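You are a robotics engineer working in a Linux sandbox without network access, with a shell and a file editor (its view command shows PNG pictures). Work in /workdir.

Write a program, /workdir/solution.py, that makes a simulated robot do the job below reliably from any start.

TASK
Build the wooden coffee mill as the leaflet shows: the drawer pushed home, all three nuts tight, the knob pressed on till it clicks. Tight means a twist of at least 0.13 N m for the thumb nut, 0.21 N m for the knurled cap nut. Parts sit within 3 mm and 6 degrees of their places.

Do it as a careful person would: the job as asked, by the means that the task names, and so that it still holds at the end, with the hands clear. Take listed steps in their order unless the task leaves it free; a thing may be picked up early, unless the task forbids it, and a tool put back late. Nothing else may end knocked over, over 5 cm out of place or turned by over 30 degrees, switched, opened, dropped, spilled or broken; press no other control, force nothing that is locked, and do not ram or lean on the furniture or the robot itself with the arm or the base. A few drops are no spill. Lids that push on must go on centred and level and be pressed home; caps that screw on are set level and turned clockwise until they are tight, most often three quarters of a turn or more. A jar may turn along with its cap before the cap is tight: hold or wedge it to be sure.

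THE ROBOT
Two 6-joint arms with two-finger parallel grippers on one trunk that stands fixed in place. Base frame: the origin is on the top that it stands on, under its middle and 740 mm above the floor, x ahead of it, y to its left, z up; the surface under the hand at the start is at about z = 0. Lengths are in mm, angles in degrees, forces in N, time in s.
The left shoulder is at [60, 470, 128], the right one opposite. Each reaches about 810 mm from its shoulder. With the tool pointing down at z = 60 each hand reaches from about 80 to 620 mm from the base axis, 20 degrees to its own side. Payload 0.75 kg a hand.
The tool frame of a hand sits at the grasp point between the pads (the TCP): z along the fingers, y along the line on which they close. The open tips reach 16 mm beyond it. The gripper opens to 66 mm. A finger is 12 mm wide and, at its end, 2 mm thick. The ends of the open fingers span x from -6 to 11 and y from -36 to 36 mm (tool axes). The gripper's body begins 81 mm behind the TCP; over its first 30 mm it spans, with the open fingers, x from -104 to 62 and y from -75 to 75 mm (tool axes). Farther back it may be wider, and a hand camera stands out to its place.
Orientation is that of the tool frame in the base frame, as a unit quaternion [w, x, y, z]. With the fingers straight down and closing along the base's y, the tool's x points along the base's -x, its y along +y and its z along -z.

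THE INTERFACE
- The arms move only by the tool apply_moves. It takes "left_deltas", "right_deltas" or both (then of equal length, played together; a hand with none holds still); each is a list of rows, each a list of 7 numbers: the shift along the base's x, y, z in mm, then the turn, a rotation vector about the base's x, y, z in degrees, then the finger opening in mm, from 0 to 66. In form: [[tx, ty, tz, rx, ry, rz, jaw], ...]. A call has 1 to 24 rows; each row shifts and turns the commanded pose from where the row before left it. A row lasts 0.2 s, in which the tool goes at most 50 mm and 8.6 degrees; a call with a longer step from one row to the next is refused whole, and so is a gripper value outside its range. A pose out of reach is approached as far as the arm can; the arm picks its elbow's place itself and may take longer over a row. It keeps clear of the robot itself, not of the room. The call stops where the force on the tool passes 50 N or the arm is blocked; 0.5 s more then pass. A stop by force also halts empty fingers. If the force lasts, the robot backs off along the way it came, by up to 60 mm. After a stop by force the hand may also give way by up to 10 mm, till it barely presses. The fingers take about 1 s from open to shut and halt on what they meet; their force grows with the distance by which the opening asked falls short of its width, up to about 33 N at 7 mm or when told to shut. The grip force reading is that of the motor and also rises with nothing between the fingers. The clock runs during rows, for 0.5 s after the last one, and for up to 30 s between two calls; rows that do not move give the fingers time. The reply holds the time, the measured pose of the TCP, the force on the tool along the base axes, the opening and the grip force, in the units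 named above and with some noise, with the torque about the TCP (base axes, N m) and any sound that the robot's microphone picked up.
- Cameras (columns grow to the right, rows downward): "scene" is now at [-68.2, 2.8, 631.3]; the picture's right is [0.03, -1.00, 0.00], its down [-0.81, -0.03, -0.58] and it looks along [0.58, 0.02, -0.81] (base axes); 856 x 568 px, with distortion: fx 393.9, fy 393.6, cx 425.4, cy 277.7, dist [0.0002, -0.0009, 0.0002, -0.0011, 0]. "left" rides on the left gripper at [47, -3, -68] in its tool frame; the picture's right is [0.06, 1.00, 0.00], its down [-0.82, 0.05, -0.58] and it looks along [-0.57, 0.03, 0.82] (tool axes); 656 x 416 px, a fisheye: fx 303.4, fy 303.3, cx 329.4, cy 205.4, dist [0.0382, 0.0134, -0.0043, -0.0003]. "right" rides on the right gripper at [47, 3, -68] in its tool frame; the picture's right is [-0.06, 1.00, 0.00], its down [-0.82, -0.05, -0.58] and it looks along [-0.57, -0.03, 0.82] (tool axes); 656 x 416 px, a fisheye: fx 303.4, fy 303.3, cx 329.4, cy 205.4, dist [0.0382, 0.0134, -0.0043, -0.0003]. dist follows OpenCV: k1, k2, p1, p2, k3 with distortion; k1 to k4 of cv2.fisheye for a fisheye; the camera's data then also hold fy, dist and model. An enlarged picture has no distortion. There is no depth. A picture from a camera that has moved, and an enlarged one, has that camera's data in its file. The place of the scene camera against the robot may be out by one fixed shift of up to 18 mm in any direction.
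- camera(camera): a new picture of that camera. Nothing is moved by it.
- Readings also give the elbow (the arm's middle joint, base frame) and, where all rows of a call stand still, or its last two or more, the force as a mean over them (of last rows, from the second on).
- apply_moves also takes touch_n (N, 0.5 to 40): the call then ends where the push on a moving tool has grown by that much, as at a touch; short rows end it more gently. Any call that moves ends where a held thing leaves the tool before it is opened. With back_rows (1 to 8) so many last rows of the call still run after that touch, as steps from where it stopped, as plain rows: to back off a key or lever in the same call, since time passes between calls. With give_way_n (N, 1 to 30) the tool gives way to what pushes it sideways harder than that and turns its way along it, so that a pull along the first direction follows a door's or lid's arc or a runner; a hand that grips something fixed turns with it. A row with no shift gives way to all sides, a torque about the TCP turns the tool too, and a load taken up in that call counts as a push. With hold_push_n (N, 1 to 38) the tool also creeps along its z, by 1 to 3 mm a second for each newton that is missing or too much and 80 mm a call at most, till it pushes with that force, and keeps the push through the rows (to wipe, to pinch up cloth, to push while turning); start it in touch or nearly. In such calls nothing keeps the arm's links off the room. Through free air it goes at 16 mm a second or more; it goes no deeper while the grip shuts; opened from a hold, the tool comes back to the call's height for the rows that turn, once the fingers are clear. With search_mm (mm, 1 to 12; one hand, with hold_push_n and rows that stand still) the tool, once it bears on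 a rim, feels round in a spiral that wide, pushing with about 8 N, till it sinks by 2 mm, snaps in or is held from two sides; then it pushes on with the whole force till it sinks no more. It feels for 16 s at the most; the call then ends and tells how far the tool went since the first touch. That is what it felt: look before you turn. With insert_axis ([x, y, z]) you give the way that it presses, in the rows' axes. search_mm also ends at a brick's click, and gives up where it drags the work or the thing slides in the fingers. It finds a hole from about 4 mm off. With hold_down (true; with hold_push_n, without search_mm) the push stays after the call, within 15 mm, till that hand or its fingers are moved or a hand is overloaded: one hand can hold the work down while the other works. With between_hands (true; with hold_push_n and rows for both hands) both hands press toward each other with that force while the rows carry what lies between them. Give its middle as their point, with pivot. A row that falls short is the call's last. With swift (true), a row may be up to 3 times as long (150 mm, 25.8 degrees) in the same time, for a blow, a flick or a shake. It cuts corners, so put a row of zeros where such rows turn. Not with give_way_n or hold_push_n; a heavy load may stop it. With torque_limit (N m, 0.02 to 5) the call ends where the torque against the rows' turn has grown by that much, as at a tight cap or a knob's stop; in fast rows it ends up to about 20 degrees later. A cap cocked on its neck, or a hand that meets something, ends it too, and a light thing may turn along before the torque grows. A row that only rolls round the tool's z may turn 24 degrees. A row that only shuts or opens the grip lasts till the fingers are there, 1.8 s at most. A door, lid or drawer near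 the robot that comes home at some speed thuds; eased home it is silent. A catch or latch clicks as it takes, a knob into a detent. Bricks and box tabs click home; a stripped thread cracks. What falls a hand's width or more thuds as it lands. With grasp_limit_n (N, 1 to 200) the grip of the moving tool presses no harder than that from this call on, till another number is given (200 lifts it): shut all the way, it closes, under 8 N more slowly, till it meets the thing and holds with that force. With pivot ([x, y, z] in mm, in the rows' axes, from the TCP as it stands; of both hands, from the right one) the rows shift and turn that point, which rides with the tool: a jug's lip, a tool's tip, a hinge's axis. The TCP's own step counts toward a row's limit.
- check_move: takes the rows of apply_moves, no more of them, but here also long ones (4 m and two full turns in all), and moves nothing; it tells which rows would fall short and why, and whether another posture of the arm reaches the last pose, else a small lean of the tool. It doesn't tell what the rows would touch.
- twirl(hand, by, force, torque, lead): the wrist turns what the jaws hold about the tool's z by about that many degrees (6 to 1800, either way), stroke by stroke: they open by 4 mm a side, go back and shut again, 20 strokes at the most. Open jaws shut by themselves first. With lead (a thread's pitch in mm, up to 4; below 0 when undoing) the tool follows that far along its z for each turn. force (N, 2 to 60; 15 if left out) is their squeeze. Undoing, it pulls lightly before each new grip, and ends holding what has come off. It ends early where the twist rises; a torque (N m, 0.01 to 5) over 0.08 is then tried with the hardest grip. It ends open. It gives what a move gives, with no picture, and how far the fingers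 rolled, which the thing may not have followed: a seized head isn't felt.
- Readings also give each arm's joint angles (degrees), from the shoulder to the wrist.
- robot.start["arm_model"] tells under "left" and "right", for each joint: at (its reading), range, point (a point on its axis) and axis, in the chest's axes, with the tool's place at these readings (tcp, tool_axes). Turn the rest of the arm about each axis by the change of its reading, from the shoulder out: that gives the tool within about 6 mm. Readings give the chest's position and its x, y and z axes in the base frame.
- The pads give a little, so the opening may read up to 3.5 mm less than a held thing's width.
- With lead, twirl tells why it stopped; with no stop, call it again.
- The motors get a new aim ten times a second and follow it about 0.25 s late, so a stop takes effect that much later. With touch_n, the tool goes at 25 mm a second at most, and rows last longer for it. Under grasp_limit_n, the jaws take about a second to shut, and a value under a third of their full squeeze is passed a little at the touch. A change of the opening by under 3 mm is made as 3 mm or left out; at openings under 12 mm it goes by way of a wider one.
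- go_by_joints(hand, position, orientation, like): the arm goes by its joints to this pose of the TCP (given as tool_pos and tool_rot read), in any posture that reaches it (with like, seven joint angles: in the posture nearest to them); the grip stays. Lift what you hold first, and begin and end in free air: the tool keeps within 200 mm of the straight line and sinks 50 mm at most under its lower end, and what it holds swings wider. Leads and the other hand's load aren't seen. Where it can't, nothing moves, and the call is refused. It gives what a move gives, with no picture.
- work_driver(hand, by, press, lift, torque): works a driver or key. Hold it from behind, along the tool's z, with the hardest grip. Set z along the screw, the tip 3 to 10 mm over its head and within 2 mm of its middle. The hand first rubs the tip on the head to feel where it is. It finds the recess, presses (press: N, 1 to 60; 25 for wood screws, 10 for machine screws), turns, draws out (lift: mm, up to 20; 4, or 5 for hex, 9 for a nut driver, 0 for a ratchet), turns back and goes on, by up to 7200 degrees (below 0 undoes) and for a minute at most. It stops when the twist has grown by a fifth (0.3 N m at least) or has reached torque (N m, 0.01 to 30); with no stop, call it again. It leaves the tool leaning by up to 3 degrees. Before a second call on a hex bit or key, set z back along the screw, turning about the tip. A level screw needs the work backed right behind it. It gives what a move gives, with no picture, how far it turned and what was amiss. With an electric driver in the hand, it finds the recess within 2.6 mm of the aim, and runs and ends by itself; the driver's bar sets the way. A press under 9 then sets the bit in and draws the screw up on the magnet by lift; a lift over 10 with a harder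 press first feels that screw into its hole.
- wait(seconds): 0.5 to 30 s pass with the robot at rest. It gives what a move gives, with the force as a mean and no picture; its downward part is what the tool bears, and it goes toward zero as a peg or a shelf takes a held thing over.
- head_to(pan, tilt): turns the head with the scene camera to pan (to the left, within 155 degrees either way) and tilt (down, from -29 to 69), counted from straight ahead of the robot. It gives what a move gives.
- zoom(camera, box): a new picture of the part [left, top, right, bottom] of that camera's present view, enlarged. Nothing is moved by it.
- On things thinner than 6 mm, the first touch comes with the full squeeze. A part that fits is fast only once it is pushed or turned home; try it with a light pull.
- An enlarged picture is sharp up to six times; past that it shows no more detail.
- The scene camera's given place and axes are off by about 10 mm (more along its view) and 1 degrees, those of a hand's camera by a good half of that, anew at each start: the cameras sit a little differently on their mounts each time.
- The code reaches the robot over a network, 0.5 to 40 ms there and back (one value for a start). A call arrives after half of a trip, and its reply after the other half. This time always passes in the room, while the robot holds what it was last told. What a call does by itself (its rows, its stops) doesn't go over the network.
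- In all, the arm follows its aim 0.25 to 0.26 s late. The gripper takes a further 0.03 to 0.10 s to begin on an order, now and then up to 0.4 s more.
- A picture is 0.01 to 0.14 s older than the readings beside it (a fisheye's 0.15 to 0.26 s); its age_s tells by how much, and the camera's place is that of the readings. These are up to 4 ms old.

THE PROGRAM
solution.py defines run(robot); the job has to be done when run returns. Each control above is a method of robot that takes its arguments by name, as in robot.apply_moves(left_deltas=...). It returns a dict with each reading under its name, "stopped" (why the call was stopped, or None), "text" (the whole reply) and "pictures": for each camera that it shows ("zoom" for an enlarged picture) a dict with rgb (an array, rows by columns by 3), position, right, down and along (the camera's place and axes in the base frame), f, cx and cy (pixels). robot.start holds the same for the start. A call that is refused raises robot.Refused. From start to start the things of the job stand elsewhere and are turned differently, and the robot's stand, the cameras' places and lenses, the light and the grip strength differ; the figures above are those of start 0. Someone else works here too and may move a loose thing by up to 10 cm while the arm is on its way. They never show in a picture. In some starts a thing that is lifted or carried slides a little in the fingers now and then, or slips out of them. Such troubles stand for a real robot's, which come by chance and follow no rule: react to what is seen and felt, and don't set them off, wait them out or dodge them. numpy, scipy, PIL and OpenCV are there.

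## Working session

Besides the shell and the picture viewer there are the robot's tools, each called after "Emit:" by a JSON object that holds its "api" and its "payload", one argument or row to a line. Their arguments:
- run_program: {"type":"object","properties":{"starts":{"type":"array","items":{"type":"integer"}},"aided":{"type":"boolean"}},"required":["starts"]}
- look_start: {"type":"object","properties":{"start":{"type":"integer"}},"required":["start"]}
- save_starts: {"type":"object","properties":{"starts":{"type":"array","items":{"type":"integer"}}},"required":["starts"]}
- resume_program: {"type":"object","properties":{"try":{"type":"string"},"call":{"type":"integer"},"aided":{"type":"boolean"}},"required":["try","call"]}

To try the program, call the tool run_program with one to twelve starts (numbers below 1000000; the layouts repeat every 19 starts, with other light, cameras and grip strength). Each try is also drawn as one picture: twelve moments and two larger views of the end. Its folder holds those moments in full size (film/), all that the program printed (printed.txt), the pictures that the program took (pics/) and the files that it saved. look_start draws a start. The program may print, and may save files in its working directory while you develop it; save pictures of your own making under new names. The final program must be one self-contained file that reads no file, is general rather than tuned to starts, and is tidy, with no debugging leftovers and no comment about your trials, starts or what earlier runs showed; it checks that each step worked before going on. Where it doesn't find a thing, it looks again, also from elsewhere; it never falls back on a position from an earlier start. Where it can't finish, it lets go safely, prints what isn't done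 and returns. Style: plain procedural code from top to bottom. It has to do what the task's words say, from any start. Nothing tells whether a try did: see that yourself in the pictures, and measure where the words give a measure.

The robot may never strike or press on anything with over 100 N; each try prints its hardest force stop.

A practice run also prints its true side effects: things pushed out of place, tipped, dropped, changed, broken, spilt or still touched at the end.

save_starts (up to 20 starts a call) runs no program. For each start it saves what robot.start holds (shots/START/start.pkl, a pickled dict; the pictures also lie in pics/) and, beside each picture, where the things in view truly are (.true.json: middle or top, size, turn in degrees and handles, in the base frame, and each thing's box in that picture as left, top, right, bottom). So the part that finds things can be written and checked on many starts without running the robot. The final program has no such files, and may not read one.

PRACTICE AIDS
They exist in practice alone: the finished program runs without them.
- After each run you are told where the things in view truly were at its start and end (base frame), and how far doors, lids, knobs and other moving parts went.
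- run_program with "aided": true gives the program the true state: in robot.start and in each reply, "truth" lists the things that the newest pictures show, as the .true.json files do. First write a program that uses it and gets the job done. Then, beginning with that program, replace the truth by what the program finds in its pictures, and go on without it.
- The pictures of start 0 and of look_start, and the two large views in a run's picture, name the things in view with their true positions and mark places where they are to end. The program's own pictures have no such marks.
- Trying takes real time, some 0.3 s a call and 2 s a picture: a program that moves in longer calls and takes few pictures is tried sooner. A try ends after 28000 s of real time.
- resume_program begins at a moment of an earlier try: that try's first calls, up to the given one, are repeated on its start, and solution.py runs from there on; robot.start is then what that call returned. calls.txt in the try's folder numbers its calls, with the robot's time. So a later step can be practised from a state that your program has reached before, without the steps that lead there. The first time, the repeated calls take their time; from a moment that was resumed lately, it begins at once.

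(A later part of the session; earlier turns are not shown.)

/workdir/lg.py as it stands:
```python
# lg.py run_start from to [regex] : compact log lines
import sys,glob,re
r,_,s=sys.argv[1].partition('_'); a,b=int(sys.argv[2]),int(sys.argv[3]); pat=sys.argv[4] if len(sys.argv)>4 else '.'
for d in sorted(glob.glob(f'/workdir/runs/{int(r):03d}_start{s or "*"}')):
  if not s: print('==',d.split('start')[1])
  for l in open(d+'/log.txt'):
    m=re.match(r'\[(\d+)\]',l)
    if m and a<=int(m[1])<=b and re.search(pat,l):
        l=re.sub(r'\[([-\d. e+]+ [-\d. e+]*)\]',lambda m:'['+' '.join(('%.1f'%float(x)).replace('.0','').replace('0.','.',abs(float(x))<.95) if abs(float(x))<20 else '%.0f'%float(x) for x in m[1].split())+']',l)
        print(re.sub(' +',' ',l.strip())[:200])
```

```bash
cd /workdir && sed -n 1,60p src/c_parts.py; python3 lg.py 40_71 0 2000 'PRINT|knob|END|TRUTH' | cut -c1-220 | head -70
```

```text
# ---------------------------------------------------------------- the mill's parts, the other things, the hand
# A part's own frame lies on its axis, at its underside, as it sits in the mill. The case's front faces its -y.

def plain(body, bore=0.0):
    """A solid whose edges don't show, but for those of a bore within this radius."""
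    return dict(body, edges=body['edges'][np.hypot(*body['edges'][:, :2].T) < bore], plain=True)


POSTS = (-50, 50)
CRANK_ARM = 80.0
KNOB_HEIGHT = 38.2
CASE_WALLS = [(-60, -56), (-30.6, -56), (-28.8, -53), (-28.8, 40), (28.8, 40), (28.8, -53), (30.6, -56), (60, -56),
              (60, 56), (-60, 56)]
COGS = polygon([18, 18, 15.9, 15.9], 10, -4.5)
SHAPES = {
    'case': [box(-68, 68, -64, 64, 0, 12, spacing=2, fillet=3.5), prism(CASE_WALLS, 12, 50, spacing=2),
             box(-60, 60, -56, 56, 50, 74, spacing=2), box(-63, 63, -59, 59, 74, 80, spacing=2, fillet=2.5),
             box(-25, 25, -56.3, -56, 56, 68, spacing=2),
             lathe([(4.2, 80), (26.9, 80), (26.9, 96), (24.8, 96), (23.3, 94), (23.3, 88), (5.4, 88), (4.2, 86.8)],
                   spacing=1.5)]
    + [lathe([(0, 80), (5.9, 80), (5.9, 136, 1), (2.9, 136), (2.9, 154.7), (1.6, 156), (0, 156)], flat(x, 0, 0))
       for x in POSTS],
    'drawer': [prism(rectangle(-28, 28, 0, 94), 0, 36.2, holes=[rectangle(-24.3, 24.3, 3.5, 90.3)], fillet=1.2,
                     spacing=1.5),
               plain(box(-27, 27, 1, 93, 0, 4, spacing=3)), box(-29, 29, -8, 0, 0, 40.2, fillet=1.5, spacing=1.5),
               lathe([(0, 8), (5.8, 8), (5.8, 16.7), (9.7, 19, 0.6), (9.7, 30.1, 1.5), (0, 30.1)],
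                     pose((0, 0, 20.3), (90, 0, 0)))],
    'shaft': [lathe([(0, 0), (4, 0), (4, 7), (15, 7), (8, 25), (6, 25), (6, 87.6), (5.55, 88.1), (0, 88.1)]),
              prism(polygon([4.68], 6, 30), 86, 100.1, bevel=0.84, spacing=0.7),
              lathe([(0, 100), (2.95, 100), (2.95, 109.6), (1.6, 111), (0, 111)], spacing=0.7)],
    'ring': [lathe([(16, 0), (22.95, 0), (22.95, 18.9), (17.95, 18.9), (12.75, 11.85)])]
    + [box(-3.85, 3.85, a, b, 0.75, 6.6, fillet=0.5, spacing=0.5) for a, b in ((22, 26.6), (-26.6, -22))],
    'hopper': [lathe([(27.45, 0), (30.8, 0), (30.8, 19.4), (38.8, 29.3), (38.8, 49.3, 0.8), (35.6, 49.3), (35.6, 29.4),
                      (27.45, 19.3)], spacing=1.5)],
    'bridge': [lathe([(6.3, 0), (12.95, 0, 0.8), (12.95, 10.1, 0.8), (6.3, 10.1)])]
    + [lathe([(3.5, 0), (9.95, 0, 0.8), (9.95, 10.1, 0.8), (3.5, 10.1)], flat(x, 0, 0)) for x in POSTS]
    + [box(a, b, -6.7, 6.7, 0, 9.7, fillet=0.8) for a, b in ((-44, -9), (9, 44))],
    'thumb nut': [prism(polygon([11.5, 11.18, 10.83, 11.18], 12), 0, 13.1, bevel=0.5, spacing=0.7),
                  plain(lathe([(3.23, 0), (5, 0), (5, 13.1), (3.23, 13.1)], spacing=0.5), 4)],
    'collar': [lathe([(6.4, 1), (7.4, 0), (9.9, 0), (10.4, 0.5), (10.4, 12.5), (9.9, 13), (7.4, 13), (6.4, 12)],
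                     spacing=0.7)],
    'wheel': [prism(COGS, 0, 9, holes=[COGS * 0.36], bevel=0.5, spacing=0.7)],
    'crank': [lathe([(6, 0, 1), (10.95, 0, 1), (10.95, 13.2, 1), (6, 13.2, 1)]),
              plain(prism(polygon([7.5], 6, 30), 0, 13.2, holes=[polygon([4.85], 6, 30)], spacing=0.7), 5.2),
              box(10, 78, -5.85, 5.85, 0.5, 8.9, fillet=1.5),
              lathe([(0, 0.3), (9.9, 0.3, 1), (9.9, 9, 1), (3.5, 9), (3.5, 24.2), (2.5, 25.2), (0, 25.2)],
                    flat(CRANK_ARM, 0, 0), spacing=0.7)],
    'cap nut': [prism(polygon([12.1, 11.78, 11.4, 11.78], 12), 0, 11, bevel=0.5, spacing=0.7),
                lathe([(0, 11), (11.15, 11), (9.15, 15.9, SMOOTH), (3.9, 19.3, SMOOTH), (0, 19.4)], spacing=0.7)],
    'knob': [lathe([(3.8, 17), (3.8, 1), (4.8, 0), (11.8, 0), (12.4, 0.6), (12.4, 18), (14.8, 25.2, 3), (14.8, 32.1),
                    (8.9, 38.2), (0, 38.2), (0, 17)])],
    'block': [lathe([(4.4, 0), (27.8, 0, 0.5), (27.8, 16, 0.5), (4.4, 16)], spacing=1.5)],
    'leaflet': [box(-222, 222, -10, 312, -5, 0, at=pose(turn=(63, 0, 0)), spacing=4)],
}

# The straight edges of the finger on the tool's +y side, with its pad at y = 0.
FINGER_EDGES = np.array([
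    [(7.65, -0.11, 16.25), (-2.23, -0.11, 15.8)], [(7.65, -0.11, 16.25), (15.09, 4.05, -23.44)],
    [(-2.23, -0.11, 15.8), (-24.7, 6.13, -45.3)], [(7.65, 1.62, 16.25), (15.17, 19.66, -23.44)],
    [(1.24, 1.62, -0.7), (4.9, 3.7, -20.55)], [(1.24, 1.62, -0.7), (-3.49, 3.7, -20.94)]])
[57] fit knob share 0.38 moved [-44 1.3 -1 -.2 0 176] 3.8s
[57] FIT_AT scene knob [102 165] 0.38 [77 166 11.2] 83
[76] PRINT survey off: ['case 7', 'leaflet 15', 'drawer 7', 'hopper 8', 'bridge 6', 'crank 7', 'wheel 7', 'collar 8', 'thumb nut 1 7', 'thumb nut 2 8', 'knob 7', 'ring 6', 'shaft 7', 'block 8', 'cap n
[702] PRINT Trying again, as the cap nut is not where it was.
[845] relay knob 10.606560413234723 5.014460936584306 ['left'] [12.1 205 12.2] 82.89714664983106
[848] fit knob share 0.00 moved [-14.7 27 .1 0 0 -1.9] 0.5s
[848] PRINT Trying again, as the knob is not where it was.
[856] fit knob share 0.00 moved [20 -17.4 -.1 -0 0 1.7] 0.3s
[860] fit knob share 0.13 moved [-45 2.1 .6 -.2 -0 179] 1.1s
[860] fit knob share 0.14 moved [-3.6 -2.2 -.5 -0 -0 .1] 0.2s
[860] fit knob share 0.10 moved [-1.6 -3.3 .1 -.1 -.1 -0] 0.3s
[860] FIT_AT scene knob [30 180] 0.13 [3.3 182 12.8] 83
[863] fit knob share 0.18 moved [-31 -19.2 .3 -.1 -0 -136] 1.1s
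[863] fit knob share 0.08 moved [-5.2 -2.5 -0 -.1 .1 0] 0.3s
[863] fit knob share 0.06 moved [8.9 11.3 .6 0 -0 .1] 0.4s
[863] FIT_AT left knob [20 182] 0.18 [7.9 163 12.5] 83
[863] ===== knob 4.4870118577635685 left pitch 45.0
[865] fit knob share 0.10 moved [-2.4 4.9 .8 -0 .1 -12.7] 0.6s
[865] PRINT Trying again, as the knob is not where it was.
[873] fit knob share 0.09 moved [-1.1 4.6 1.6 -0 0 -8.2] 0.6s
[877] fit knob share 0.12 moved [-46 2.2 .5 -.1 -0 179] 1.2s
[877] fit knob share 0.06 moved [.4 -4.6 .2 -0 .1 .1] 0.2s
[877] fit knob share 0.10 moved [-1.6 -3.3 -0 -.1 -.1 0] 0.3s
[877] FIT_AT scene knob [30 180] 0.12 [3.3 182 12.7] 83
[880] fit knob share 0.18 moved [-33 -16.9 -.1 -.1 -0 -144] 0.9s
[880] fit knob share 0.08 moved [-5 -3.5 -1.2 -.1 .1 0] 0.3s
[880] fit knob share 0.06 moved [9.3 11.2 1 -0 -0 -0] 0.4s
[880] FIT_AT left knob [20 182] 0.18 [6 165 12.1] 83
[880] ===== knob 5.0368201296335355 left pitch 49.99999999999997
[882] fit knob share 0.08 moved [-.4 -1.4 -.5 -0 0 2] 0.6s
[882] PRINT Trying again, as the knob is not where it was.
[889] fit knob share 0.07 moved [1.6 1.1 .7 0 -0 1.9] 0.3s
[893] fit knob share 0.12 moved [-46 2.2 .5 -.1 -0 179] 2.7s
[893] fit knob share 0.14 moved [-3.5 -2.1 -.6 0 -0 0] 0.3s
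[893] fit knob share 0.06 moved [.6 -.7 -.1 -0 0 -5] 0.2s
[893] FIT_AT scene knob [30 180] 0.12 [3.3 182 12.7] 83
[896] fit knob share 0.18 moved [-31 -19.5 .4 -0 -0 -136] 1.3s
[896] fit knob share 0.08 moved [-4.5 -2.4 1.1 -0 .1 0] 0.3s
[896] fit knob share 0.06 moved [9.4 10.8 .3 -0 -0 -0] 0.4s
[896] FIT_AT left knob [20 182] 0.18 [8.4 162 12.6] 83
[896] ===== knob 7.277769678517441 left pitch 39.99999999999997
[898] fit knob share 0.08 moved [-11.1 1.6 10.8 -0 0 -1.9] 0.5s
[898] PRINT Trying again, as the knob is not where it was.
[905] fit knob share 0.09 moved [-1.6 4.8 1.4 -0 0 -8] 1.2s
[909] fit knob share 0.12 moved [-45 2.2 .5 -.1 -0 179] 1.0s
[909] fit knob share 0.15 moved [-14.8 -0.9 .7 0 -.1 -0] 0.5s
[909] fit knob share 0.10 moved [-1.6 -3.4 0 -.1 -.2 -0] 0.4s
[909] FIT_AT scene knob [30 180] 0.12 [3.3 182 12.7] 83
[912] fit knob share 0.17 moved [-33 -17.3 -.6 -.1 -.1 -144] 1.1s
[912] fit knob share 0.08 moved [7.1 4.6 -.2 0 .1 6.2] 0.3s
[912] fit knob share 0.06 moved [9.3 11.1 .6 0 0 -0] 0.4s
[912] FIT_AT left knob [20 182] 0.17 [5.9 165 11.6] 83
[912] ===== knob 7.030873044079265 left pitch 45.0
[914] fit knob share 0.10 moved [-.6 3.1 0.9 -0 0 -5.3] 0.6s
[914] PRINT Trying again, as the knob is not where it was.
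[922] fit knob share 0.08 moved [.8 3.1 -.7 0 -.1 .2] 0.3s
[926] fit knob share 0.12 moved [-45 2 .5 -.1 -0 179] 1.6s
[926] fit knob share 0.15 moved [-14.8 -1 .8 0 -.1 -0] 0.4s
[926] fit knob share 0.10 moved [-1.5 -3.2 -.2 -.1 -.2 0] 0.3s
[926] FIT_AT scene knob [30 180] 0.12 [3.3 182 12.7] 83
[929] fit knob share 0.18 moved [-31 -19.3 .2 -.1 -0 -136] 1.3s
[929] fit knob share 0.09 moved [-5.2 -3.5 -2.1 -.1 .1 .1] 0.6s
[929] fit knob share 0.06 moved [9.3 11.4 .5 -0 -0 -0] 0.9s
[929] FIT_AT left knob [20 182] 0.18 [8.3 162 12.4] 83
[929] ===== knob 7.955591027618912 left pitch 74.99999999999999
[931] fit knob share 0.09 moved [-19.6 -5.3 -1.3 0 -0 -.7] 0.6s
[931] PRINT Trying again, as the knob is not where it was.
[938] fit knob share 0.08 moved [-1 4.7 .8 0 -0 -7.7] 0.4s
[942] fit knob share 0.12 moved [-45 2.1 .6 -.1 -0 179] 1.5s
[942] fit knob share 0.14 moved [-3.5 -2.2 -.6 0 -0 0] 0.3s
```

```bash
cd /workdir && python3 lg.py 40_ 0 3000 'PRINT (Try|Stop|The d)|STOP' | grep -v "40_7[01]" | cut -c1-170 | head -70; cat lg.py
```

```text
== 14
[446] STOPPED apply_moves stopped in row 5 (left hand): the torque grew by the amount asked; the commanded pose is now the measured one
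[564] STOPPED apply_moves stopped in row 3 (left hand): the torque grew by the amount asked; the commanded pose is now the measured one
[806] STOPPED apply_moves stopped in row 9 (left hand): the torque grew by the amount asked; the commanded pose is now the measured one
== 39
[418] STOPPED apply_moves stopped in row 5 (left hand): the torque grew by the amount asked; the commanded pose is now the measured one
[567] STOPPED apply_moves stopped in row 5 (right hand): the torque grew by the amount asked; the commanded pose is now the measured one
[811] STOPPED apply_moves stopped in row 15 (right hand): the torque grew by the amount asked; the commanded pose is now the measured one
[899] PRINT The drawer may have come out, and it does not go home.
== 53
[450] STOPPED apply_moves stopped in row 4 (left hand): the torque grew by the amount asked; the commanded pose is now the measured one
[583] STOPPED apply_moves stopped in row 22 (right hand): the torque grew by the amount asked; the commanded pose is now the measured one
[829] STOPPED apply_moves stopped in row 13 (right hand): the torque grew by the amount asked; the commanded pose is now the measured one
[885] PRINT Trying again, as the knob is not where it was.
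== 62
[270] PRINT Trying again, as the hopper is not where it was.
[435] STOPPED apply_moves stopped in row 3 (left hand): the torque grew by the amount asked; the commanded pose is now the measured one
[553] STOPPED apply_moves stopped in row 24 (left hand): the torque grew by the amount asked; the commanded pose is now the measured one
[705] STOPPED apply_moves stopped in row 5 (right hand): the held thing left the tool; the commanded pose is now the measured one
[707] PRINT Trying again, as the cap nut slipped from the fingers.
[845] STOPPED apply_moves stopped in row 6 (left hand): the torque grew by the amount asked; the commanded pose is now the measured one
== 63
[141] PRINT Trying again, as the fingers do not get round the drawer.
[454] STOPPED apply_moves stopped in row 3 (left hand): the torque grew by the amount asked; the commanded pose is now the measured one
[500] STOPPED apply_moves stopped in row 3 (left hand): the force on the tool passed its limit at 69 N (the readings are from after the stop); the commanded pose is now t
[586] STOPPED apply_moves stopped in row 24 (left hand): the torque grew by the amount asked; the commanded pose is now the measured one
[877] STOPPED apply_moves stopped in row 6 (left hand): the torque grew by the amount asked; the commanded pose is now the measured one
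== 66
[480] STOPPED apply_moves stopped in row 5 (right hand): the torque grew by the amount asked; the commanded pose is now the measured one
[592] STOPPED apply_moves stopped in row 3 (left hand): the torque grew by the amount asked; the commanded pose is now the measured one
[818] STOPPED apply_moves stopped in row 9 (right hand): the torque grew by the amount asked; the commanded pose is now the measured one
[973] PRINT Trying again, as the knob does not go on.
[1097] PRINT Trying again, as the knob does not go on.
== 67
[352] STOPPED apply_moves stopped in row 5 (right hand): the held thing left the tool; the commanded pose is now the measured one
[354] PRINT Trying again, as the thumb nut 1 slipped from the fingers.
[442] STOPPED apply_moves stopped in row 5 (right hand): the torque grew by the amount asked; the commanded pose is now the measured one
[558] STOPPED apply_moves stopped in row 3 (left hand): the torque grew by the amount asked; the commanded pose is now the measured one
[777] STOPPED apply_moves stopped in row 3 (right hand): the torque grew by the amount asked; the commanded pose is now the measured one
== 68
[211] PRINT Trying again, as the drawer is not home.
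[531] STOPPED apply_moves stopped in row 5 (left hand): the torque grew by the amount asked; the commanded pose is now the measured one
[653] STOPPED apply_moves stopped in row 22 (left hand): the torque grew by the amount asked; the commanded pose is now the measured one
[903] STOPPED apply_moves stopped in row 2 (left hand): the torque grew by the amount asked; the commanded pose is now the measured one
== 69
[424] STOPPED apply_moves stopped in row 5 (left hand): the torque grew by the amount asked; the commanded pose is now the measured one
[547] STOPPED apply_moves stopped in row 2 (left hand): the torque grew by the amount asked; the commanded pose is now the measured one
[799] STOPPED apply_moves stopped in row 3 (left hand): the torque grew by the amount asked; the commanded pose is now the measured one
== 70
[459] STOPPED apply_moves stopped in row 4 (right hand): the torque grew by the amount asked; the commanded pose is now the measured one
[587] STOPPED apply_moves stopped in row 24 (right hand): the torque grew by the amount asked; the commanded pose is now the measured one
[623] PRINT Trying again, as the fingers do not get round the collar.
[823] STOPPED apply_moves stopped in row 14 (right hand): the torque grew by the amount asked; the commanded pose is now the measured one
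[957] PRINT Trying again, as the case is not where it was.
[964] PRINT Trying again, as the case is not where it was.
[971] PRINT Trying again, as the case is not where it was.
[978] PRINT Trying again, as the case is not where it was.
[985] PRINT Trying again, as the case is not where it was.
[992] PRINT Trying again, as the case is not where it was.
[999] PRINT Trying again, as the case is not where it was.
[1006] PRINT Trying again, as the case is not where it was.
[1013] PRINT Trying again, as the case is not where it was.
[1020] PRINT Stopped: the case is not where it was. Not done: knob
== 71
[433] STOPPED apply_moves stopped in row 24 (left hand): the torque grew by the amount asked; the commanded pose is now the measured one
[538] STOPPED apply_moves stopped in row 5 (left hand): the torque grew by the amount asked; the commanded pose is now the measured one
[702] PRINT Trying again, as the cap nut is not where it was.
[794] STOPPED apply_moves stopped in row 4 (left hand): the torque grew by the amount asked; the commanded pose is now the measured one
[848] PRINT Trying again, as the knob is not where it was.
[865] PRINT Trying again, as the knob is not where it was.
# lg.py run_start from to [regex] : compact log lines
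import sys,glob,re
r,_,s=sys.argv[1].partition('_'); a,b=int(sys.argv[2]),int(sys.argv[3]); pat=sys.argv[4] if len(sys.argv)>4 else '.'
for d in sorted(glob.glob(f'/workdir/runs/{int(r):03d}_start{s or "*"}')):
  if not s: print('==',d.split('start')[1])
  for l in open(d+'/log.txt'):
    m=re.match(r'\[(\d+)\]',l)
    if m and a<=int(m[1])<=b and re.search(pat,l):
        l=re.sub(r'\[([-\d. e+]+ [-\d. e+]*)\]',lambda m:'['+' '.join(('%.1f'%float(x)).replace('.0','').replace('0.','.',abs(float(x))<.95) if abs(float(x))<20 else '%.0f'%float(x) for x in m[1].split())+']',l)
        print(re.sub(' +',' ',l.strip())[:200])
```

```bash
cd /workdir && python3 lg.py 40_63 125 150 | cut -c1-220; cat exp/full.py
```

```text
[125] move left 4 cmd [-2.3 6.1 -1] got [-3.4 4.7 1.8] at [304 102 104] F [10.2 -12.3 1.6] gap 52.5
[127] move left 3 cmd [0 0 0] got [.5 -.9 -.4] at [305 101 105] F [5.7 -6.3 1.3] gap 60.9
[128] move left 13 cmd [18.9 -12.9 86] got [18 -13.4 90] at [323 88 194] F [-10 14.9 -5.6] gap 60.9
[129] move left 8 cmd [-62 74 31] got [-59 73 26] at [264 161 221] F [6 -9.6 3.3] gap 60.9
[130] move left 3 cmd [0 0 0] got [.2 .1 -0] at [264 161 221] F [4.8 -5.3 .1] gap 66.0
[131] fit mix share 0.34 moved [3.4 -2.5 -.5 .4 0 -6.4] 2.6s
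[131] fit mix share 0.34 moved [3.4 -2.5 -.5 .4 0 -6.4] 4.0s
[131] slid [3.2 -2.9 -.5 .4 0 -8.7] pitch 15.0
[131] ===== drawer 5.55602887232528 right pitch 8.000000000000114
[132] move left 12 cmd [53 315 3.7] got [57 309 8.7] at [321 470 229] F [7.5 0 3.2] gap 66.0
[133] move right 10 cmd [-176 140 -148] got [-173 131 -143] at [148 -339 85] F [3.2 6.4 2.4] gap 66.0
[134] fit drawer share 0.33 moved [1.5 .3 3.1 -.3 -.5 .3] 0.4s
[135] move right 3 cmd [2 2.1 -23] got [1.3 3 -21] at [150 -336 64] F [.4 .1 5] gap 66.0
[136] fit drawer share 0.30 moved [-.3 .4 -0 -0 -0 0] 0.4s
[137] move right 5 cmd [2.8 .1 -11.8] got [2 0 -12] at [152 -336 52] F [-.8 1.3 5.2] gap 66.0
[138] TEXT right hand out of reach, approached as far as the arm can: row 3 (row 3: the arm would meet the robot's body; short by 3.0 mm and 0.0 degrees)
[140] move right 5 cmd [1.7 1.1 -11.9] got [.5 .3 -2.5] at [152 -336 49] F [1.2 .6 -3.1] gap 66.0
[141] PRINT Trying again, as the fingers do not get round the drawer.
[141] CHECKPOINT failed resume at 141 278.6
[142] move right 8 cmd [-7.3 -1.4 56] got [-6.5 -2.7 53] at [146 -338 103] F [1.2 .9 -6.5] gap 66.0
[143] move right 10 cmd [181 -143 128] got [174 -131 127] at [320 -470 229] F [-6.5 .7 -5.7] gap 66.0
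[144] move left 12 cmd [-51 -323 -5.8] got [-53 -312 -7.9] at [267 158 221] F [-4.9 6.7 -3] gap 66.0
[145] fit mix share 0.34 moved [-.1 -.1 -.5 .3 .1 -0] 4.9s
[145] fit mix share 0.34 moved [-.1 -.1 -.5 .3 .1 -0] 8.5s
[146] move left 12 cmd [47 324 5.3] got [53 313 9.2] at [321 470 231] F [9.4 -.8 2.7] gap 66.0
[147] move right 11 cmd [-226 162 -103] got [-215 155 -95] at [105 -315 134] F [2.1 6.7 .4] gap 66.0
[148] fit drawer share 0.34 moved [.4 -.4 -.5 .6 .3 -0] 1.8s
[148] relay drawer 9.00283107712064 2.1787289149374582 ['right'] [177 -273 0] 8.537736462515939e-07
[149] move right 6 cmd [75 -12.3 -50] got [69 -12.4 -48] at [174 -327 86] F [0 .6 4.8] gap 66.0
[150] fit drawer share 0.39 moved [-.5 .2 .1 -.3 -.1 .1] 1.0s
_run=run
def run(robot):
  try: _run(robot)
  except Exception:
    import traceback; print(traceback.format_exc()[-700:])
  finally: checkpoint(); dump()
_survey=survey
def survey():
    _survey()
    if 'mill case' not in DBG['truth']: return
    TR=from_truth(DBG['truths']); K=TR['case']['at']@inv(place_of('case')); out=[]
    for n,t in things.items():
        if 'at' not in t: out.append(n+' MISSING'); continue
        mid=all_dots(shape_of(n)).mean(0); e=min([size(carry(v['at'],mid)-carry(t['at'],mid)) for v in TR.values() if v['kind']==t['kind']] or [-1])
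        if e>6: out.append(f'{n} {e:.0f}')
    print('survey off:',out,'case',gap(TR['case']['at'],place_of('case'))[[0,1,5]],round(time.time()-DBG['t0']),'s')
_ask2=ask
def ask(control,**k):
    r=_ask2(control,**k); tr=r.get('truth')
    c=isinstance(tr,list) and next((t for t in tr if t['name']=='mill case'),None)
    if c:
        for t in tr:
            p=carry(inv(flat(*c['centre'],c['yaw'])),np.array(t['centre'])); n=TRUE[t['name']]
            DBG.setdefault('rel',{})[n+('+-'[int(p[0]<0)] if n=='thumb nut' else '')]=(p,wrap(t['yaw']-c['yaw']),t['tilt'],DBG['n'])
    return r
_dump=dump
def dump():
    want={'shaft':(0,0,58),'ring':(0,0,19.5),'hopper':(0,0,27),'bridge':(0,0,63),'collar':(0,0,74.3),'wheel':(0,0,85),'crank':(20,34.5,103),'thumb nut+':(50,0,74),'thumb nut-':(-50,0,74),'cap nut':(0,0,113.4),'knob':(40,69.3,118.6),'drawer':(0,-24,-46)}
    R=DBG.get('rel',{}); out=[]
    for n,w in want.items():
        if n in R:
            p,yaw,tilt,k=R[n]; e=size(p-w); a=wrap(yaw,180) if n in('ring','bridge','drawer') else wrap(yaw-60) if n=='crank' else 0
            if e>1.7 or abs(a)>4.5 or tilt>3 or n=='drawer': out.append(f'{n} {(p-w).round(1)} yaw {a:.1f} tilt {tilt} @{k}')
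    if R: print('END',*out)
    _dump()
```

```bash
cd /workdir && python3 lg.py 40_63 488 512 | cut -c1-200; echo; python3 lg.py 40_66 915 975 | cut -c1-160
```

```text
[488] fit thumb nut share 0.43 moved [-1.1 -.1 1.5 -.1 -0 29] 0.5s
[489] move left 4 cmd [15.3 -.5 -29] got [15.2 -.7 -28] at [200 178 41] F [-.4 -1.1 4.9] gap 36.0
[490] fit thumb nut share 0.46 moved [.2 .5 -.3 -.1 .1 30] 0.6s
[491] move left 5 cmd [6.1 .4 -10.3] got [6.4 -.5 -10.1] at [206 177 31] F [-.9 -1.3 4.8] gap 36.0
[492] move left 5 cmd [4.7 .6 -8.6] got [4.8 1.2 -8.2] at [211 179 23] F [-.4 -1.8 4.6] gap 36.0
[493] move left 4 cmd [1.8 -2.7 -1.5] got [1.7 1.3 -3.8] at [213 180 18.8] F [-1.2 4.2 3.6] gap 36.0
[494] move left 3 cmd [0 0 0] got [.7 -1.2 -.1] at [213 179 18.7] F [.6 3.3 2] gap 20.4 {'grasp_limit_n': 200}
[495] move left 5 cmd [1.6 -3.7 36] got [-.2 .3 28] at [213 179 47] F [.6 .1 -8.2] gap 20.4
[496] fit thumb nut share 0.48 moved [.9 .7 .7 -.2 -.2 -1.3] 0.8s
[498] move left 26 cmd [38 111 -14.1] got [30 103 -.4] at [243 282 47] F [-15.2 18 11.5] gap 20.4
[499] move left 5 cmd [-4.8 .6 -14.8] got [2.2 -2 -3.9] at [245 280 43] F [-14.5 19.7 38] gap 20.4
[500] STOPPED apply_moves stopped in row 3 (left hand): the force on the tool passed its limit at 69 N (the readings are from after the stop); the commanded pose is now the measured one
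[500] TEXT stops so far: 1, the hardest at 69 N | stopped in row 3 (left hand): the force on the tool passed its limit at 69 N (the readings are from after the stop); the commanded pose is now the mea
[501] TEXT stops so far: 1, the hardest at 69 N
[502] TEXT stops so far: 1, the hardest at 69 N
[502] move left 5 cmd [-2.7 .3 -12.1] got [0 -.2 -0] at [245 279 43] F [-2.2 4 -1.5] gap 20.4
[503] TEXT stops so far: 1, the hardest at 69 N
[504] TEXT stops so far: 1, the hardest at 69 N
[505] TEXT stops so far: 1, the hardest at 69 N
[505] move left 3 cmd [0 0 0] got [0 0 0] at [245 279 43] F [-.3 .7 -1.1] gap 30.3
[506] TEXT stops so far: 1, the hardest at 69 N
[506] move left 7 cmd [10.5 -20 43] got [11.6 -18.6 38] at [257 261 80] F [.5 .4 -6] gap 30.3
[506] ===== thumb nut 2 0.20447981025886874 left pitch 0.0
[507] TEXT stops so far: 1, the hardest at 69 N
[507] move left 7 cmd [-15.9 27 -7] got [-13.6 23 -2.5] at [243 284 78] F [6 -7.3 -1.5] gap 36.3
[508] fit thumb nut share 0.43 moved [-.4 1.1 1.9 -0 0 -2.1] 0.5s
[509] TEXT stops so far: 1, the hardest at 69 N
[509] move left 4 cmd [-2.2 1.8 -39] got [-1.2 1.7 -34] at [242 286 44] F [.9 -1.4 4.6] gap 36.3
[510] fit thumb nut share 0.44 moved [-.2 .1 -.7 0 0 -.2] 0.4s
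[511] TEXT stops so far: 1, the hardest at 69 N
[511] move left 5 cmd [-.8 -.4 -11.9] got [-.7 .1 -11.8] at [241 286 32] F [.9 -.9 4.9] gap 36.3
[512] TEXT stops so far: 1, the hardest at 69 N
[512] move left 5 cmd [.4 -.2 -8.4] got [.4 -.3 -9.6] at [242 286 22] F [.9 -.8 4.5] gap 36.3

[916] fit knob share 0.41 moved [-0 -.2 -0 -.2 .1 -0] 0.4s
[916] fit mix share 0.36 moved [1.5 -.2 -.2 -0 -0 -3] 0.5s
[916] fit crank share 0.12 moved [-0 .1 0 .1 0 0] 0.3s
[917] move right 6 cmd [-3.2 3.6 -4.7] got [-2.1 3 -5.2] at [94 -81 232] F [2.7 -3.2 1.4] gap 28.5
[918] move right 2 cmd [-1.6 .2 -2.3] got [-2 1.2 .5] at [92 -80 232] F [-1 .8 3.5] gap 28.5
[919] move right 2 cmd [1.9 .1 4.9] got [-.8 -.9 -2.7] at [91 -80 230] F [1 -3.4 -4.7] gap 28.5
[920] move right 2 cmd [2.3 -.7 -3.6] got [2.8 1.6 1.3] at [94 -79 231] F [1.8 -2.1 3.2] gap 28.5
[921] move right 2 cmd [-1.7 -2 -.2] got [-.2 -1.9 -.2] at [94 -81 231] F [1.5 1.5 .2] gap 28.5
[922] move right 2 cmd [-1.5 1.6 .5] got [-.5 .5 .1] at [93 -80 231] F [0 .1 .3] gap 28.5
[923] move right 5 cmd [-.1 .7 -7.6] got [-.4 .7 -4] at [93 -80 227] F [-.6 .9 5.2] gap 28.5
[924] move right 5 cmd [-.5 -.4 -6] got [-1.1 .4 -.5] at [91 -79 226] F [0 1 7.2] gap 28.5
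[925] CHECKPOINT perched resume at 925 1513.0
[926] move right 5 cmd [1.6 -1.6 -11.9] got [-.8 1.1 -.2] at [91 -78 226] F [-3.8 -.6 11] gap 28.5
[927] move right 3 cmd [2.4 -3.3 5.1] got [1.7 -1.8 -.1] at [92 -80 226] F [-5.1 6.1 5.8] gap 28.5
[927] work in 1.5 15.211317525048145
[928] move right 2 cmd [.6 -0 .4] got [.9 -1.1 .2] at [93 -81 226] F [-4.1 6.2 7] gap 28.5
[928] work in 3 15.373360155701278
[929] move right 2 cmd [-.3 .6 -.2] got [-.8 .8 -.2] at [93 -80 226] F [-5.1 5 5] gap 28.5
[929] work in 4.5 15.191362631613458
[930] move right 2 cmd [-1.6 3.8 .8] got [.5 .1 -0] at [93 -80 226] F [1.7 -6.4 5.2] gap 28.5
[930] work in 2 15.152730228318802
[931] move right 2 cmd [-.6 -0 .1] got [.2 .1 .1] at [93 -80 226] F [1.9 -5.5 1.8] gap 28.5
[931] work in 0 15.217520905735313
[932] move right 2 cmd [-1 0 .1] got [.1 -0 -.1] at [93 -80 226] F [4 -5.1 3.2] gap 28.5
[932] work in -1.5 15.13000015620699
[933] move right 2 cmd [-1.1 .2 0] got [.1 .1 .1] at [93 -80 226] F [3.5 -5.1 2.8] gap 28.5
[933] work in -3 15.186330245542138
[934] move right 2 cmd [-1.4 .1 0] got [0 .3 -.1] at [93 -80 226] F [4.4 -4.9 3.3] gap 28.5
[934] work in -4.5 15.089053868899185
[935] move right 2 cmd [-1.5 .1 .2] got [-.6 -.4 0] at [93 -80 226] F [4.3 -5.7 3.4] gap 28.5
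[935] work in -6 15.137690209547117
[936] move right 2 cmd [-1.1 .4 -.1] got [-.5 .7 .1] at [92 -79 226] F [5.8 -5.6 3.3] gap 28.5
[936] work in -7.5 15.210687208853813
[937] move right 2 cmd [2.2 -4 .2] got [-2.2 .1 -.1] at [90 -79 226] F [-2.2 7.8 5.1] gap 28.5
[937] work in -4 15.147028339205974
[938] move right 3 cmd [2.3 -.7 -.5] got [0 -1 -.1] at [90 -80 226] F [-3.1 8.3 4.8] gap 28.5
[938] work in 0 15.014508861874958
[939] move right 3 cmd [2.6 -.1 -.6] got [.1 -.3 0] at [90 -80 226] F [-5.1 5.1 6.7] gap 28.5
[939] work in 4 15.056987093640913
[940] move right 3 cmd [2.7 0 -.3] got [1 .1 .4] at [92 -80 226] F [-4.4 4.4 6.4] gap 28.5
[940] work in 6 15.403464730923787
[941] move right 2 cmd [1.8 -.2 -.2] got [.7 -.1 -.1] at [92 -80 226] F [-5 6 6.2] gap 28.5
[941] work in 7.5 15.272753075261988
[944] fit knob share 0.39 moved [-.1 -.1 0 -.2 .3 -0] 0.4s
[944] fit mix share 0.22 moved [-2.9 -.6 .8 -0 -0 .8] 0.8s
[944] fit crank share 0.04 moved [-2.7 -3 0 0 -.1 .7] 0.3s
[944] rel [1.8 1.9 13.9 -.2 .4 -0]
[945] move right 3 cmd [.3 -.1 20] got [.7 -.2 13.6] at [93 -81 240] F [1.4 1.3 -6.5] gap 28.5
[946] move right 5 cmd [-4.9 .7 -7.2] got [-4.3 -.4 -2.7] at [89 -81 237] F [3.3 -7.7 -1.8] gap 28.5
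[948] fit knob share 0.41 moved [0 -.1 0 -0 -.2 -0] 0.6s
[948] fit mix share 0.41 moved [1.5 -2.8 .1 -0 -.1 -.8] 0.4s
[948] fit crank share 0.11 moved [.2 .1 0 .1 .1 -.3] 0.2s
[949] move right 4 cmd [2.7 -3.2 -9.5] got [1.2 -1 -4.1] at [90 -82 233] F [-1.7 .8 4] gap 28.5
[950] move right 5 cmd [-0 .2 -6] got [.2 -1 -6.6] at [90 -83 226] F [.6 -1.4 4.1] gap 28.5
[951] move right 5 cmd [-1.7 1.4 -6] got [-2.1 2.9 -.2] at [88 -81 226] F [-1.6 -.3 7.3] gap 28.5
[952] move right 5 cmd [3.2 -1.9 -6.2] got [-.4 .6 -.1] at [88 -80 226] F [-4.1 1.6 11.6] gap 28.5
[953] CHECKPOINT perched resume at 953 1541.6
[954] move right 5 cmd [3.4 -3.7 -11.6] got [.4 -.6 -.1] at [88 -80 226] F [0 -2.2 8.6] gap 28.5
[955] move right 3 cmd [1.4 -2.5 5] got [2.5 -2 .3] at [91 -82 226] F [-3.9 7.8 5.5] gap 28.5
[955] work in 1.5 13.941289902460852
[956] move right 2 cmd [-.4 .5 .4] got [-.4 .6 -.2] at [90 -82 226] F [-3.6 5.3 5.4] gap 28.5
[956] work in 3 13.768274989691236
[957] move right 2 cmd [-.1 -.5 -.2] got [-.3 -.7 -.2] at [90 -83 226] F [-3.8 6.9 6.8] gap 28.5
[957] work in 4.5 13.657237215612895
[958] move right 2 cmd [-2 4 .8] got [-.3 1 .2] at [90 -82 226] F [2.6 -6.7 3] gap 28.5
[958] work in 2 13.898965373304037
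[959] move right 2 cmd [0 -.6 0] got [.5 -.4 0] at [90 -82 226] F [2.1 -6.1 2.6] gap 28.5
[959] work in 0 13.886612897569762
[960] move right 2 cmd [-.5 .3 .7] got [-.2 -.1 -.1] at [90 -82 226] F [3.2 -5 3.2] gap 28.5
[960] work in -1.5 13.833490392441803
[961] move right 2 cmd [-.7 -.2 -.6] got [.1 .3 0] at [90 -82 226] F [3.3 -4.8 2.7] gap 28.5
[961] work in -3 13.834253189389614
[962] move right 2 cmd [-.8 -0 .1] got [.3 -.7 -.1] at [90 -82 226] F [3.7 -6.5 1.5] gap 28.5
[962] work in -4.5 13.762869982749152
[963] move right 2 cmd [-1.1 .8 0] got [-.5 .7 .2] at [90 -82 226] F [3 -6.5 3] gap 28.5
[963] work in -6 13.946134307343755
[964] move right 2 cmd [-.8 .2 0] got [0 .4 -.1] at [90 -81 226] F [5.5 -5 2.9] gap 28.5
[964] work in -7.5 13.869488809714056
[965] move right 2 cmd [2 -3.9 .1] got [-1.7 -.9 -.2] at [88 -82 226] F [-3.2 7.5 5] gap 28.5
[965] work in -4 13.702046698809738
[966] move right 2 cmd [1.6 .3 -.5] got [-.2 -.2 .1] at [88 -83 226] F [-3.1 5.2 6.5] gap 28.5
[966] work in 0 13.798618017896814
[967] move right 3 cmd [2.2 .1 -.5] got [.2 -.2 .1] at [88 -83 226] F [-4.6 6.4 6] gap 28.5
[967] work in 4 13.83316397862501
[968] move right 3 cmd [2.2 .2 -.3] got [.4 .5 -.1] at [89 -82 226] F [-5.3 5.5 6.5] gap 28.5
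[968] work in 6 13.757915016721626
[969] move right 3 cmd [2 -.5 -.2] got [1.6 .1 .1] at [90 -82 226] F [-4.6 4.5 7.5] gap 28.5
[969] work in 7.5 13.862737033092117
[972] fit knob share 0.37 moved [-0 .1 0 -.1 .2 -0] 0.3s
[972] fit mix share 0.22 moved [-1.4 .8 .5 -0 -0 1] 0.4s
[972] fit crank share 0.10 moved [-2.1 -3 0 -.1 .2 2.8] 0.3s
[972] rel [.6 1.7 13 -.1 .1 -0]
[973] move right 3 cmd [.3 -.1 20] got [.5 -.4 12.5] at [91 -83 239] F [.8 .6 -5.6] gap 28.5
[973] PRINT Trying again, as the knob does not go on.
[973] CHECKPOINT failed resume at 973 1560.7
[974] move right 4 cmd [.3 -.9 23] got [-.1 -0 23] at [90 -83 262] F [1.4 1 -6] gap 28.5
```

```bash
cd /workdir && cat src/f_move.py
```

```text
# ---------------------------------------------------------------- where things are, and moving among them
# things[name] has its kind and one of: at (on the table), seat (in the case's frame), held (the hand, and the pose in
# its tool's frame), near (the point where it got lost).

things = {}
TABLE = [box(-1000, 1000, -1000, 1000, -200, 0, spacing=500)]
ROBOT = [body for y in (-470, 470) for body in (
    prism(polygon([108], 8, 22.5), 0, 24, flat(60, y, 0), spacing=6), box(-140, 0, y - 50, y + 50, 0, 75, spacing=8),
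    lathe([(0, 0), (64, 0), (64, 165), (0, 165)], flat(60, y, 0), spacing=8))]
ROBOT += [lathe([(0, 0), (54, 0), (54, 8), (49, 8), (49, 50), (42, 75), (0, 75)], spacing=6),
          lathe([(0, 0), *[(25, z) for z in range(0, 621, 20)], (0, 620)], pose((0, 0, 40), (0, -19, 0)), spacing=8)]


class Failed(Exception):
    """A step could not be done."""


def place_of(name):
    thing = things[name]
    if 'seat' in thing:
        return things['case']['at'] @ thing['seat']
    if 'held' in thing:
        return tool_now(thing['held'][0]) @ thing['held'][1]
    return thing.get('at')


def note_place(name, **where):
    things[name] = dict(kind=things[name]['kind'], **where)


def note_lost(name):
    note_place(name, near=place_of(name)[:3, 3])


def shape_of(name):
    return SHAPES[things[name]['kind']]


def solids_around(*but):
    """Everything that stands on the table or sits in the mill."""
    return [body for name, thing in things.items() if name not in but and ('at' in thing or 'seat' in thing)
            for body in placed(shape_of(name), place_of(name))]


def held_by(hand):
    return next((name for name, thing in things.items() if thing.get('held', [None])[0] == hand), None)


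def opening_of(hand):
    return max(reading(hand, 'finger_gap'), state['jaw'][hand])


def other(hand):
    return HANDS[1 - HANDS.index(hand)]


def missing(names):
    return [name for name in names if place_of(name) is None]


def obstacles(hand):
    """What the hand has to keep clear of. A part that isn't found yet may stand anywhere on the table."""
    level = 100 if missing(['shaft']) else 40 if missing(SEATS) else 0
    return (solids_around() + ROBOT + placed(TABLE, pose(level * Z))
            + placed(hand_solids(opening_of(other(hand))), tool_now(other(hand))))


def forearm_room(hand, poses, others, enough):
    """How far the forearm stays from the others, for each pose of the tool."""
    angles, wrists = angles_for(hand, poses), poses @ pose(-state['links'][2] * Z)
    wrists[:, :3, :3] = euler('ZY', (angles[:, 0], angles[:, 1] + angles[:, 2]))
    return clearance(FOREARM, wrists, others, enough)


def raised(hand, angles, height, radius=np.inf):
    """The same pose at least this high, drawn in toward the shoulder as far as that needs, and to within the radius."""
    T = tool_at(hand, angles)
    T[2, 3] = max(T[2, 3], height)
    inward = unit((state['shoulder'][hand] - T[:3, 3]) * [1, 1, 0])
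    T[:3, 3] += max(stretch(angles) - radius, 0) * inward
    while angles_for(hand, T)[2] < min(angles[2], 35) - 1:
        T[:3, 3] += 5 * inward
    found = angles_for(hand, T)
    found[5] = angles[5] + wrap(found[5] - angles[5])
    return np.clip(found, np.minimum(LOWEST, angles), np.maximum(HIGHEST, angles))


def route(hand, goal):
    """Joint angles from here to the goal: the lowest way up, across and down that keeps clear of everything."""
    start, name = angles_now(hand), held_by(hand)
    moving = hand_solids(opening_of(hand)) + (placed(shape_of(name), things[name]['held'][1]) if name else [])
    others, ways = obstacles(hand), []
    lowest = min(tool_at(hand, angles)[2, 3] for angles in (start, goal))
    for radius, height in itertools.product((np.inf, 320, 240), (0, *np.arange(lowest + 20, 400, 30))):
        way = [start, raised(hand, start, height), raised(hand, start, height, radius),
               raised(hand, goal, height, radius), raised(hand, goal, height), goal]
        way = way[:1] + [b for a, b in zip(way, way[1:]) if size(b - a) > 0.01 or b is goal]
        samples = np.vstack([np.linspace(a, b, int(np.abs(b - a).max() / 2.5) + 2) for a, b in zip(way, way[1:])])
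        poses = tool_at(hand, samples)
        room = np.minimum(clearance(moving, poses, others, 35.0), forearm_room(hand, poses, others, 35.0))
        need = 30.0
        for end in (0, -1):
            need = np.minimum(need, room[end] - 2 + 0.2 * np.linalg.norm(poses[:, :3, 3] - poses[end, :3, 3], axis=1))
        if (room >= need).all():
            return way
        if (room > np.minimum(need - 5, 3)).all():
            ways.append(((room - need).min(), way))
    if not ways:
        raise Failed(f'the {hand} arm finds no way')
    return max(ways, key=lambda entry: entry[0])[1]


def travel(hand, T):
    """Takes the tool through free air to about this pose."""
    for _ in range(3):
        way = route(hand, angles_for(hand, T))
        reply = follow(hand, way, 30.0 if held_by(hand) else 42.0, keep=0.6)
        miss = gap(tool_now(hand), T)
        if not reply['stopped'] and size(miss[:3]) < 25 and size(miss[3:]) < 8:
            return
    raise Failed(f'the {hand} arm does not get through')


def glide(hand, T, step=15.0):
    """Moves the tool to this pose on a straight line, by so many mm a row."""
    start = tool_now(hand)
    move = gap(start, T)
    count = int(max(size(move[:3]) / step, size(move[3:]) / 5)) + 1
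    way = angles_for(hand, np.array([nudge(start, move * k / count) for k in range(count + 1)]))
    way[:, 5] = np.clip(np.unwrap(way[:, 5], period=360), LOWEST[5] - 4, HIGHEST[5] + 4)
    return follow(hand, way)


def settle(hand, T, direction=Z, within=0.7, tries=5):
    """Corrects the tool's pose until it lies on the line through T that has this direction."""
    for _ in range(tries):
        miss = gap(tool_now(hand), T)
        along = miss[:3] @ direction
        if size(miss[:3] - along * direction) < within and abs(along) < 2.5 and size(miss[3:]) < 1:
            break
        glide(hand, pose(-np.clip(along, -1.5, 1.5) * direction) @ T, 5.0)


def creep(hand, T, direction, within=1.0, longest=12.0, give=7.0):
    """Closes in on T along the direction in ever shorter steps, and keeps to the line meanwhile.

    The arm is a spring: where it is held up by so many mm, it eases off again. Returns how far it is short.
    """
    def short():
        return (T[:3, 3] - tool_now(hand)[:3, 3]) @ direction

    lag = 0.0
    for _ in range(40):
        before = short()
        if before < within:
            break
        step = min(longest, max(0.7 * before, min(before, 3.0), lag / 2))
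        stopped = glide(hand, pose((step - before) * direction) @ T, max(step / 3, 1.5))['stopped']
        lag = max(0.0, lag + step - before + short())
        if stopped or lag > give and before - short() < 0.3 * step:
            relax(hand)
            break
    return short()


def rise(hand, height, direction=Z):
    """Moves the tool straight away by at least this much."""
    goal = pose((height + 3) * direction) @ tool_now(hand)
    for _ in range(4):
        if (goal[:3, 3] - tool_now(hand)[:3, 3]) @ direction > 6:
            glide(hand, goal, 8.0)


def back_off(hand, length):
    rise(hand, length, -tool_now(hand)[:3, 2])


def set_jaw(hand, opening, **options):
    state['jaw'][hand] = float(np.clip(opening, 0, 66))
    return play(hand, [STILL] * 3, **options)


def park(hand):
    T = pointing(state['shoulder'][hand] * [1, 1, 0] + [260, 0, 230], 0, 10)
    if size(gap(tool_now(hand), T)[:3]) > 40:
        travel(hand, T)
```

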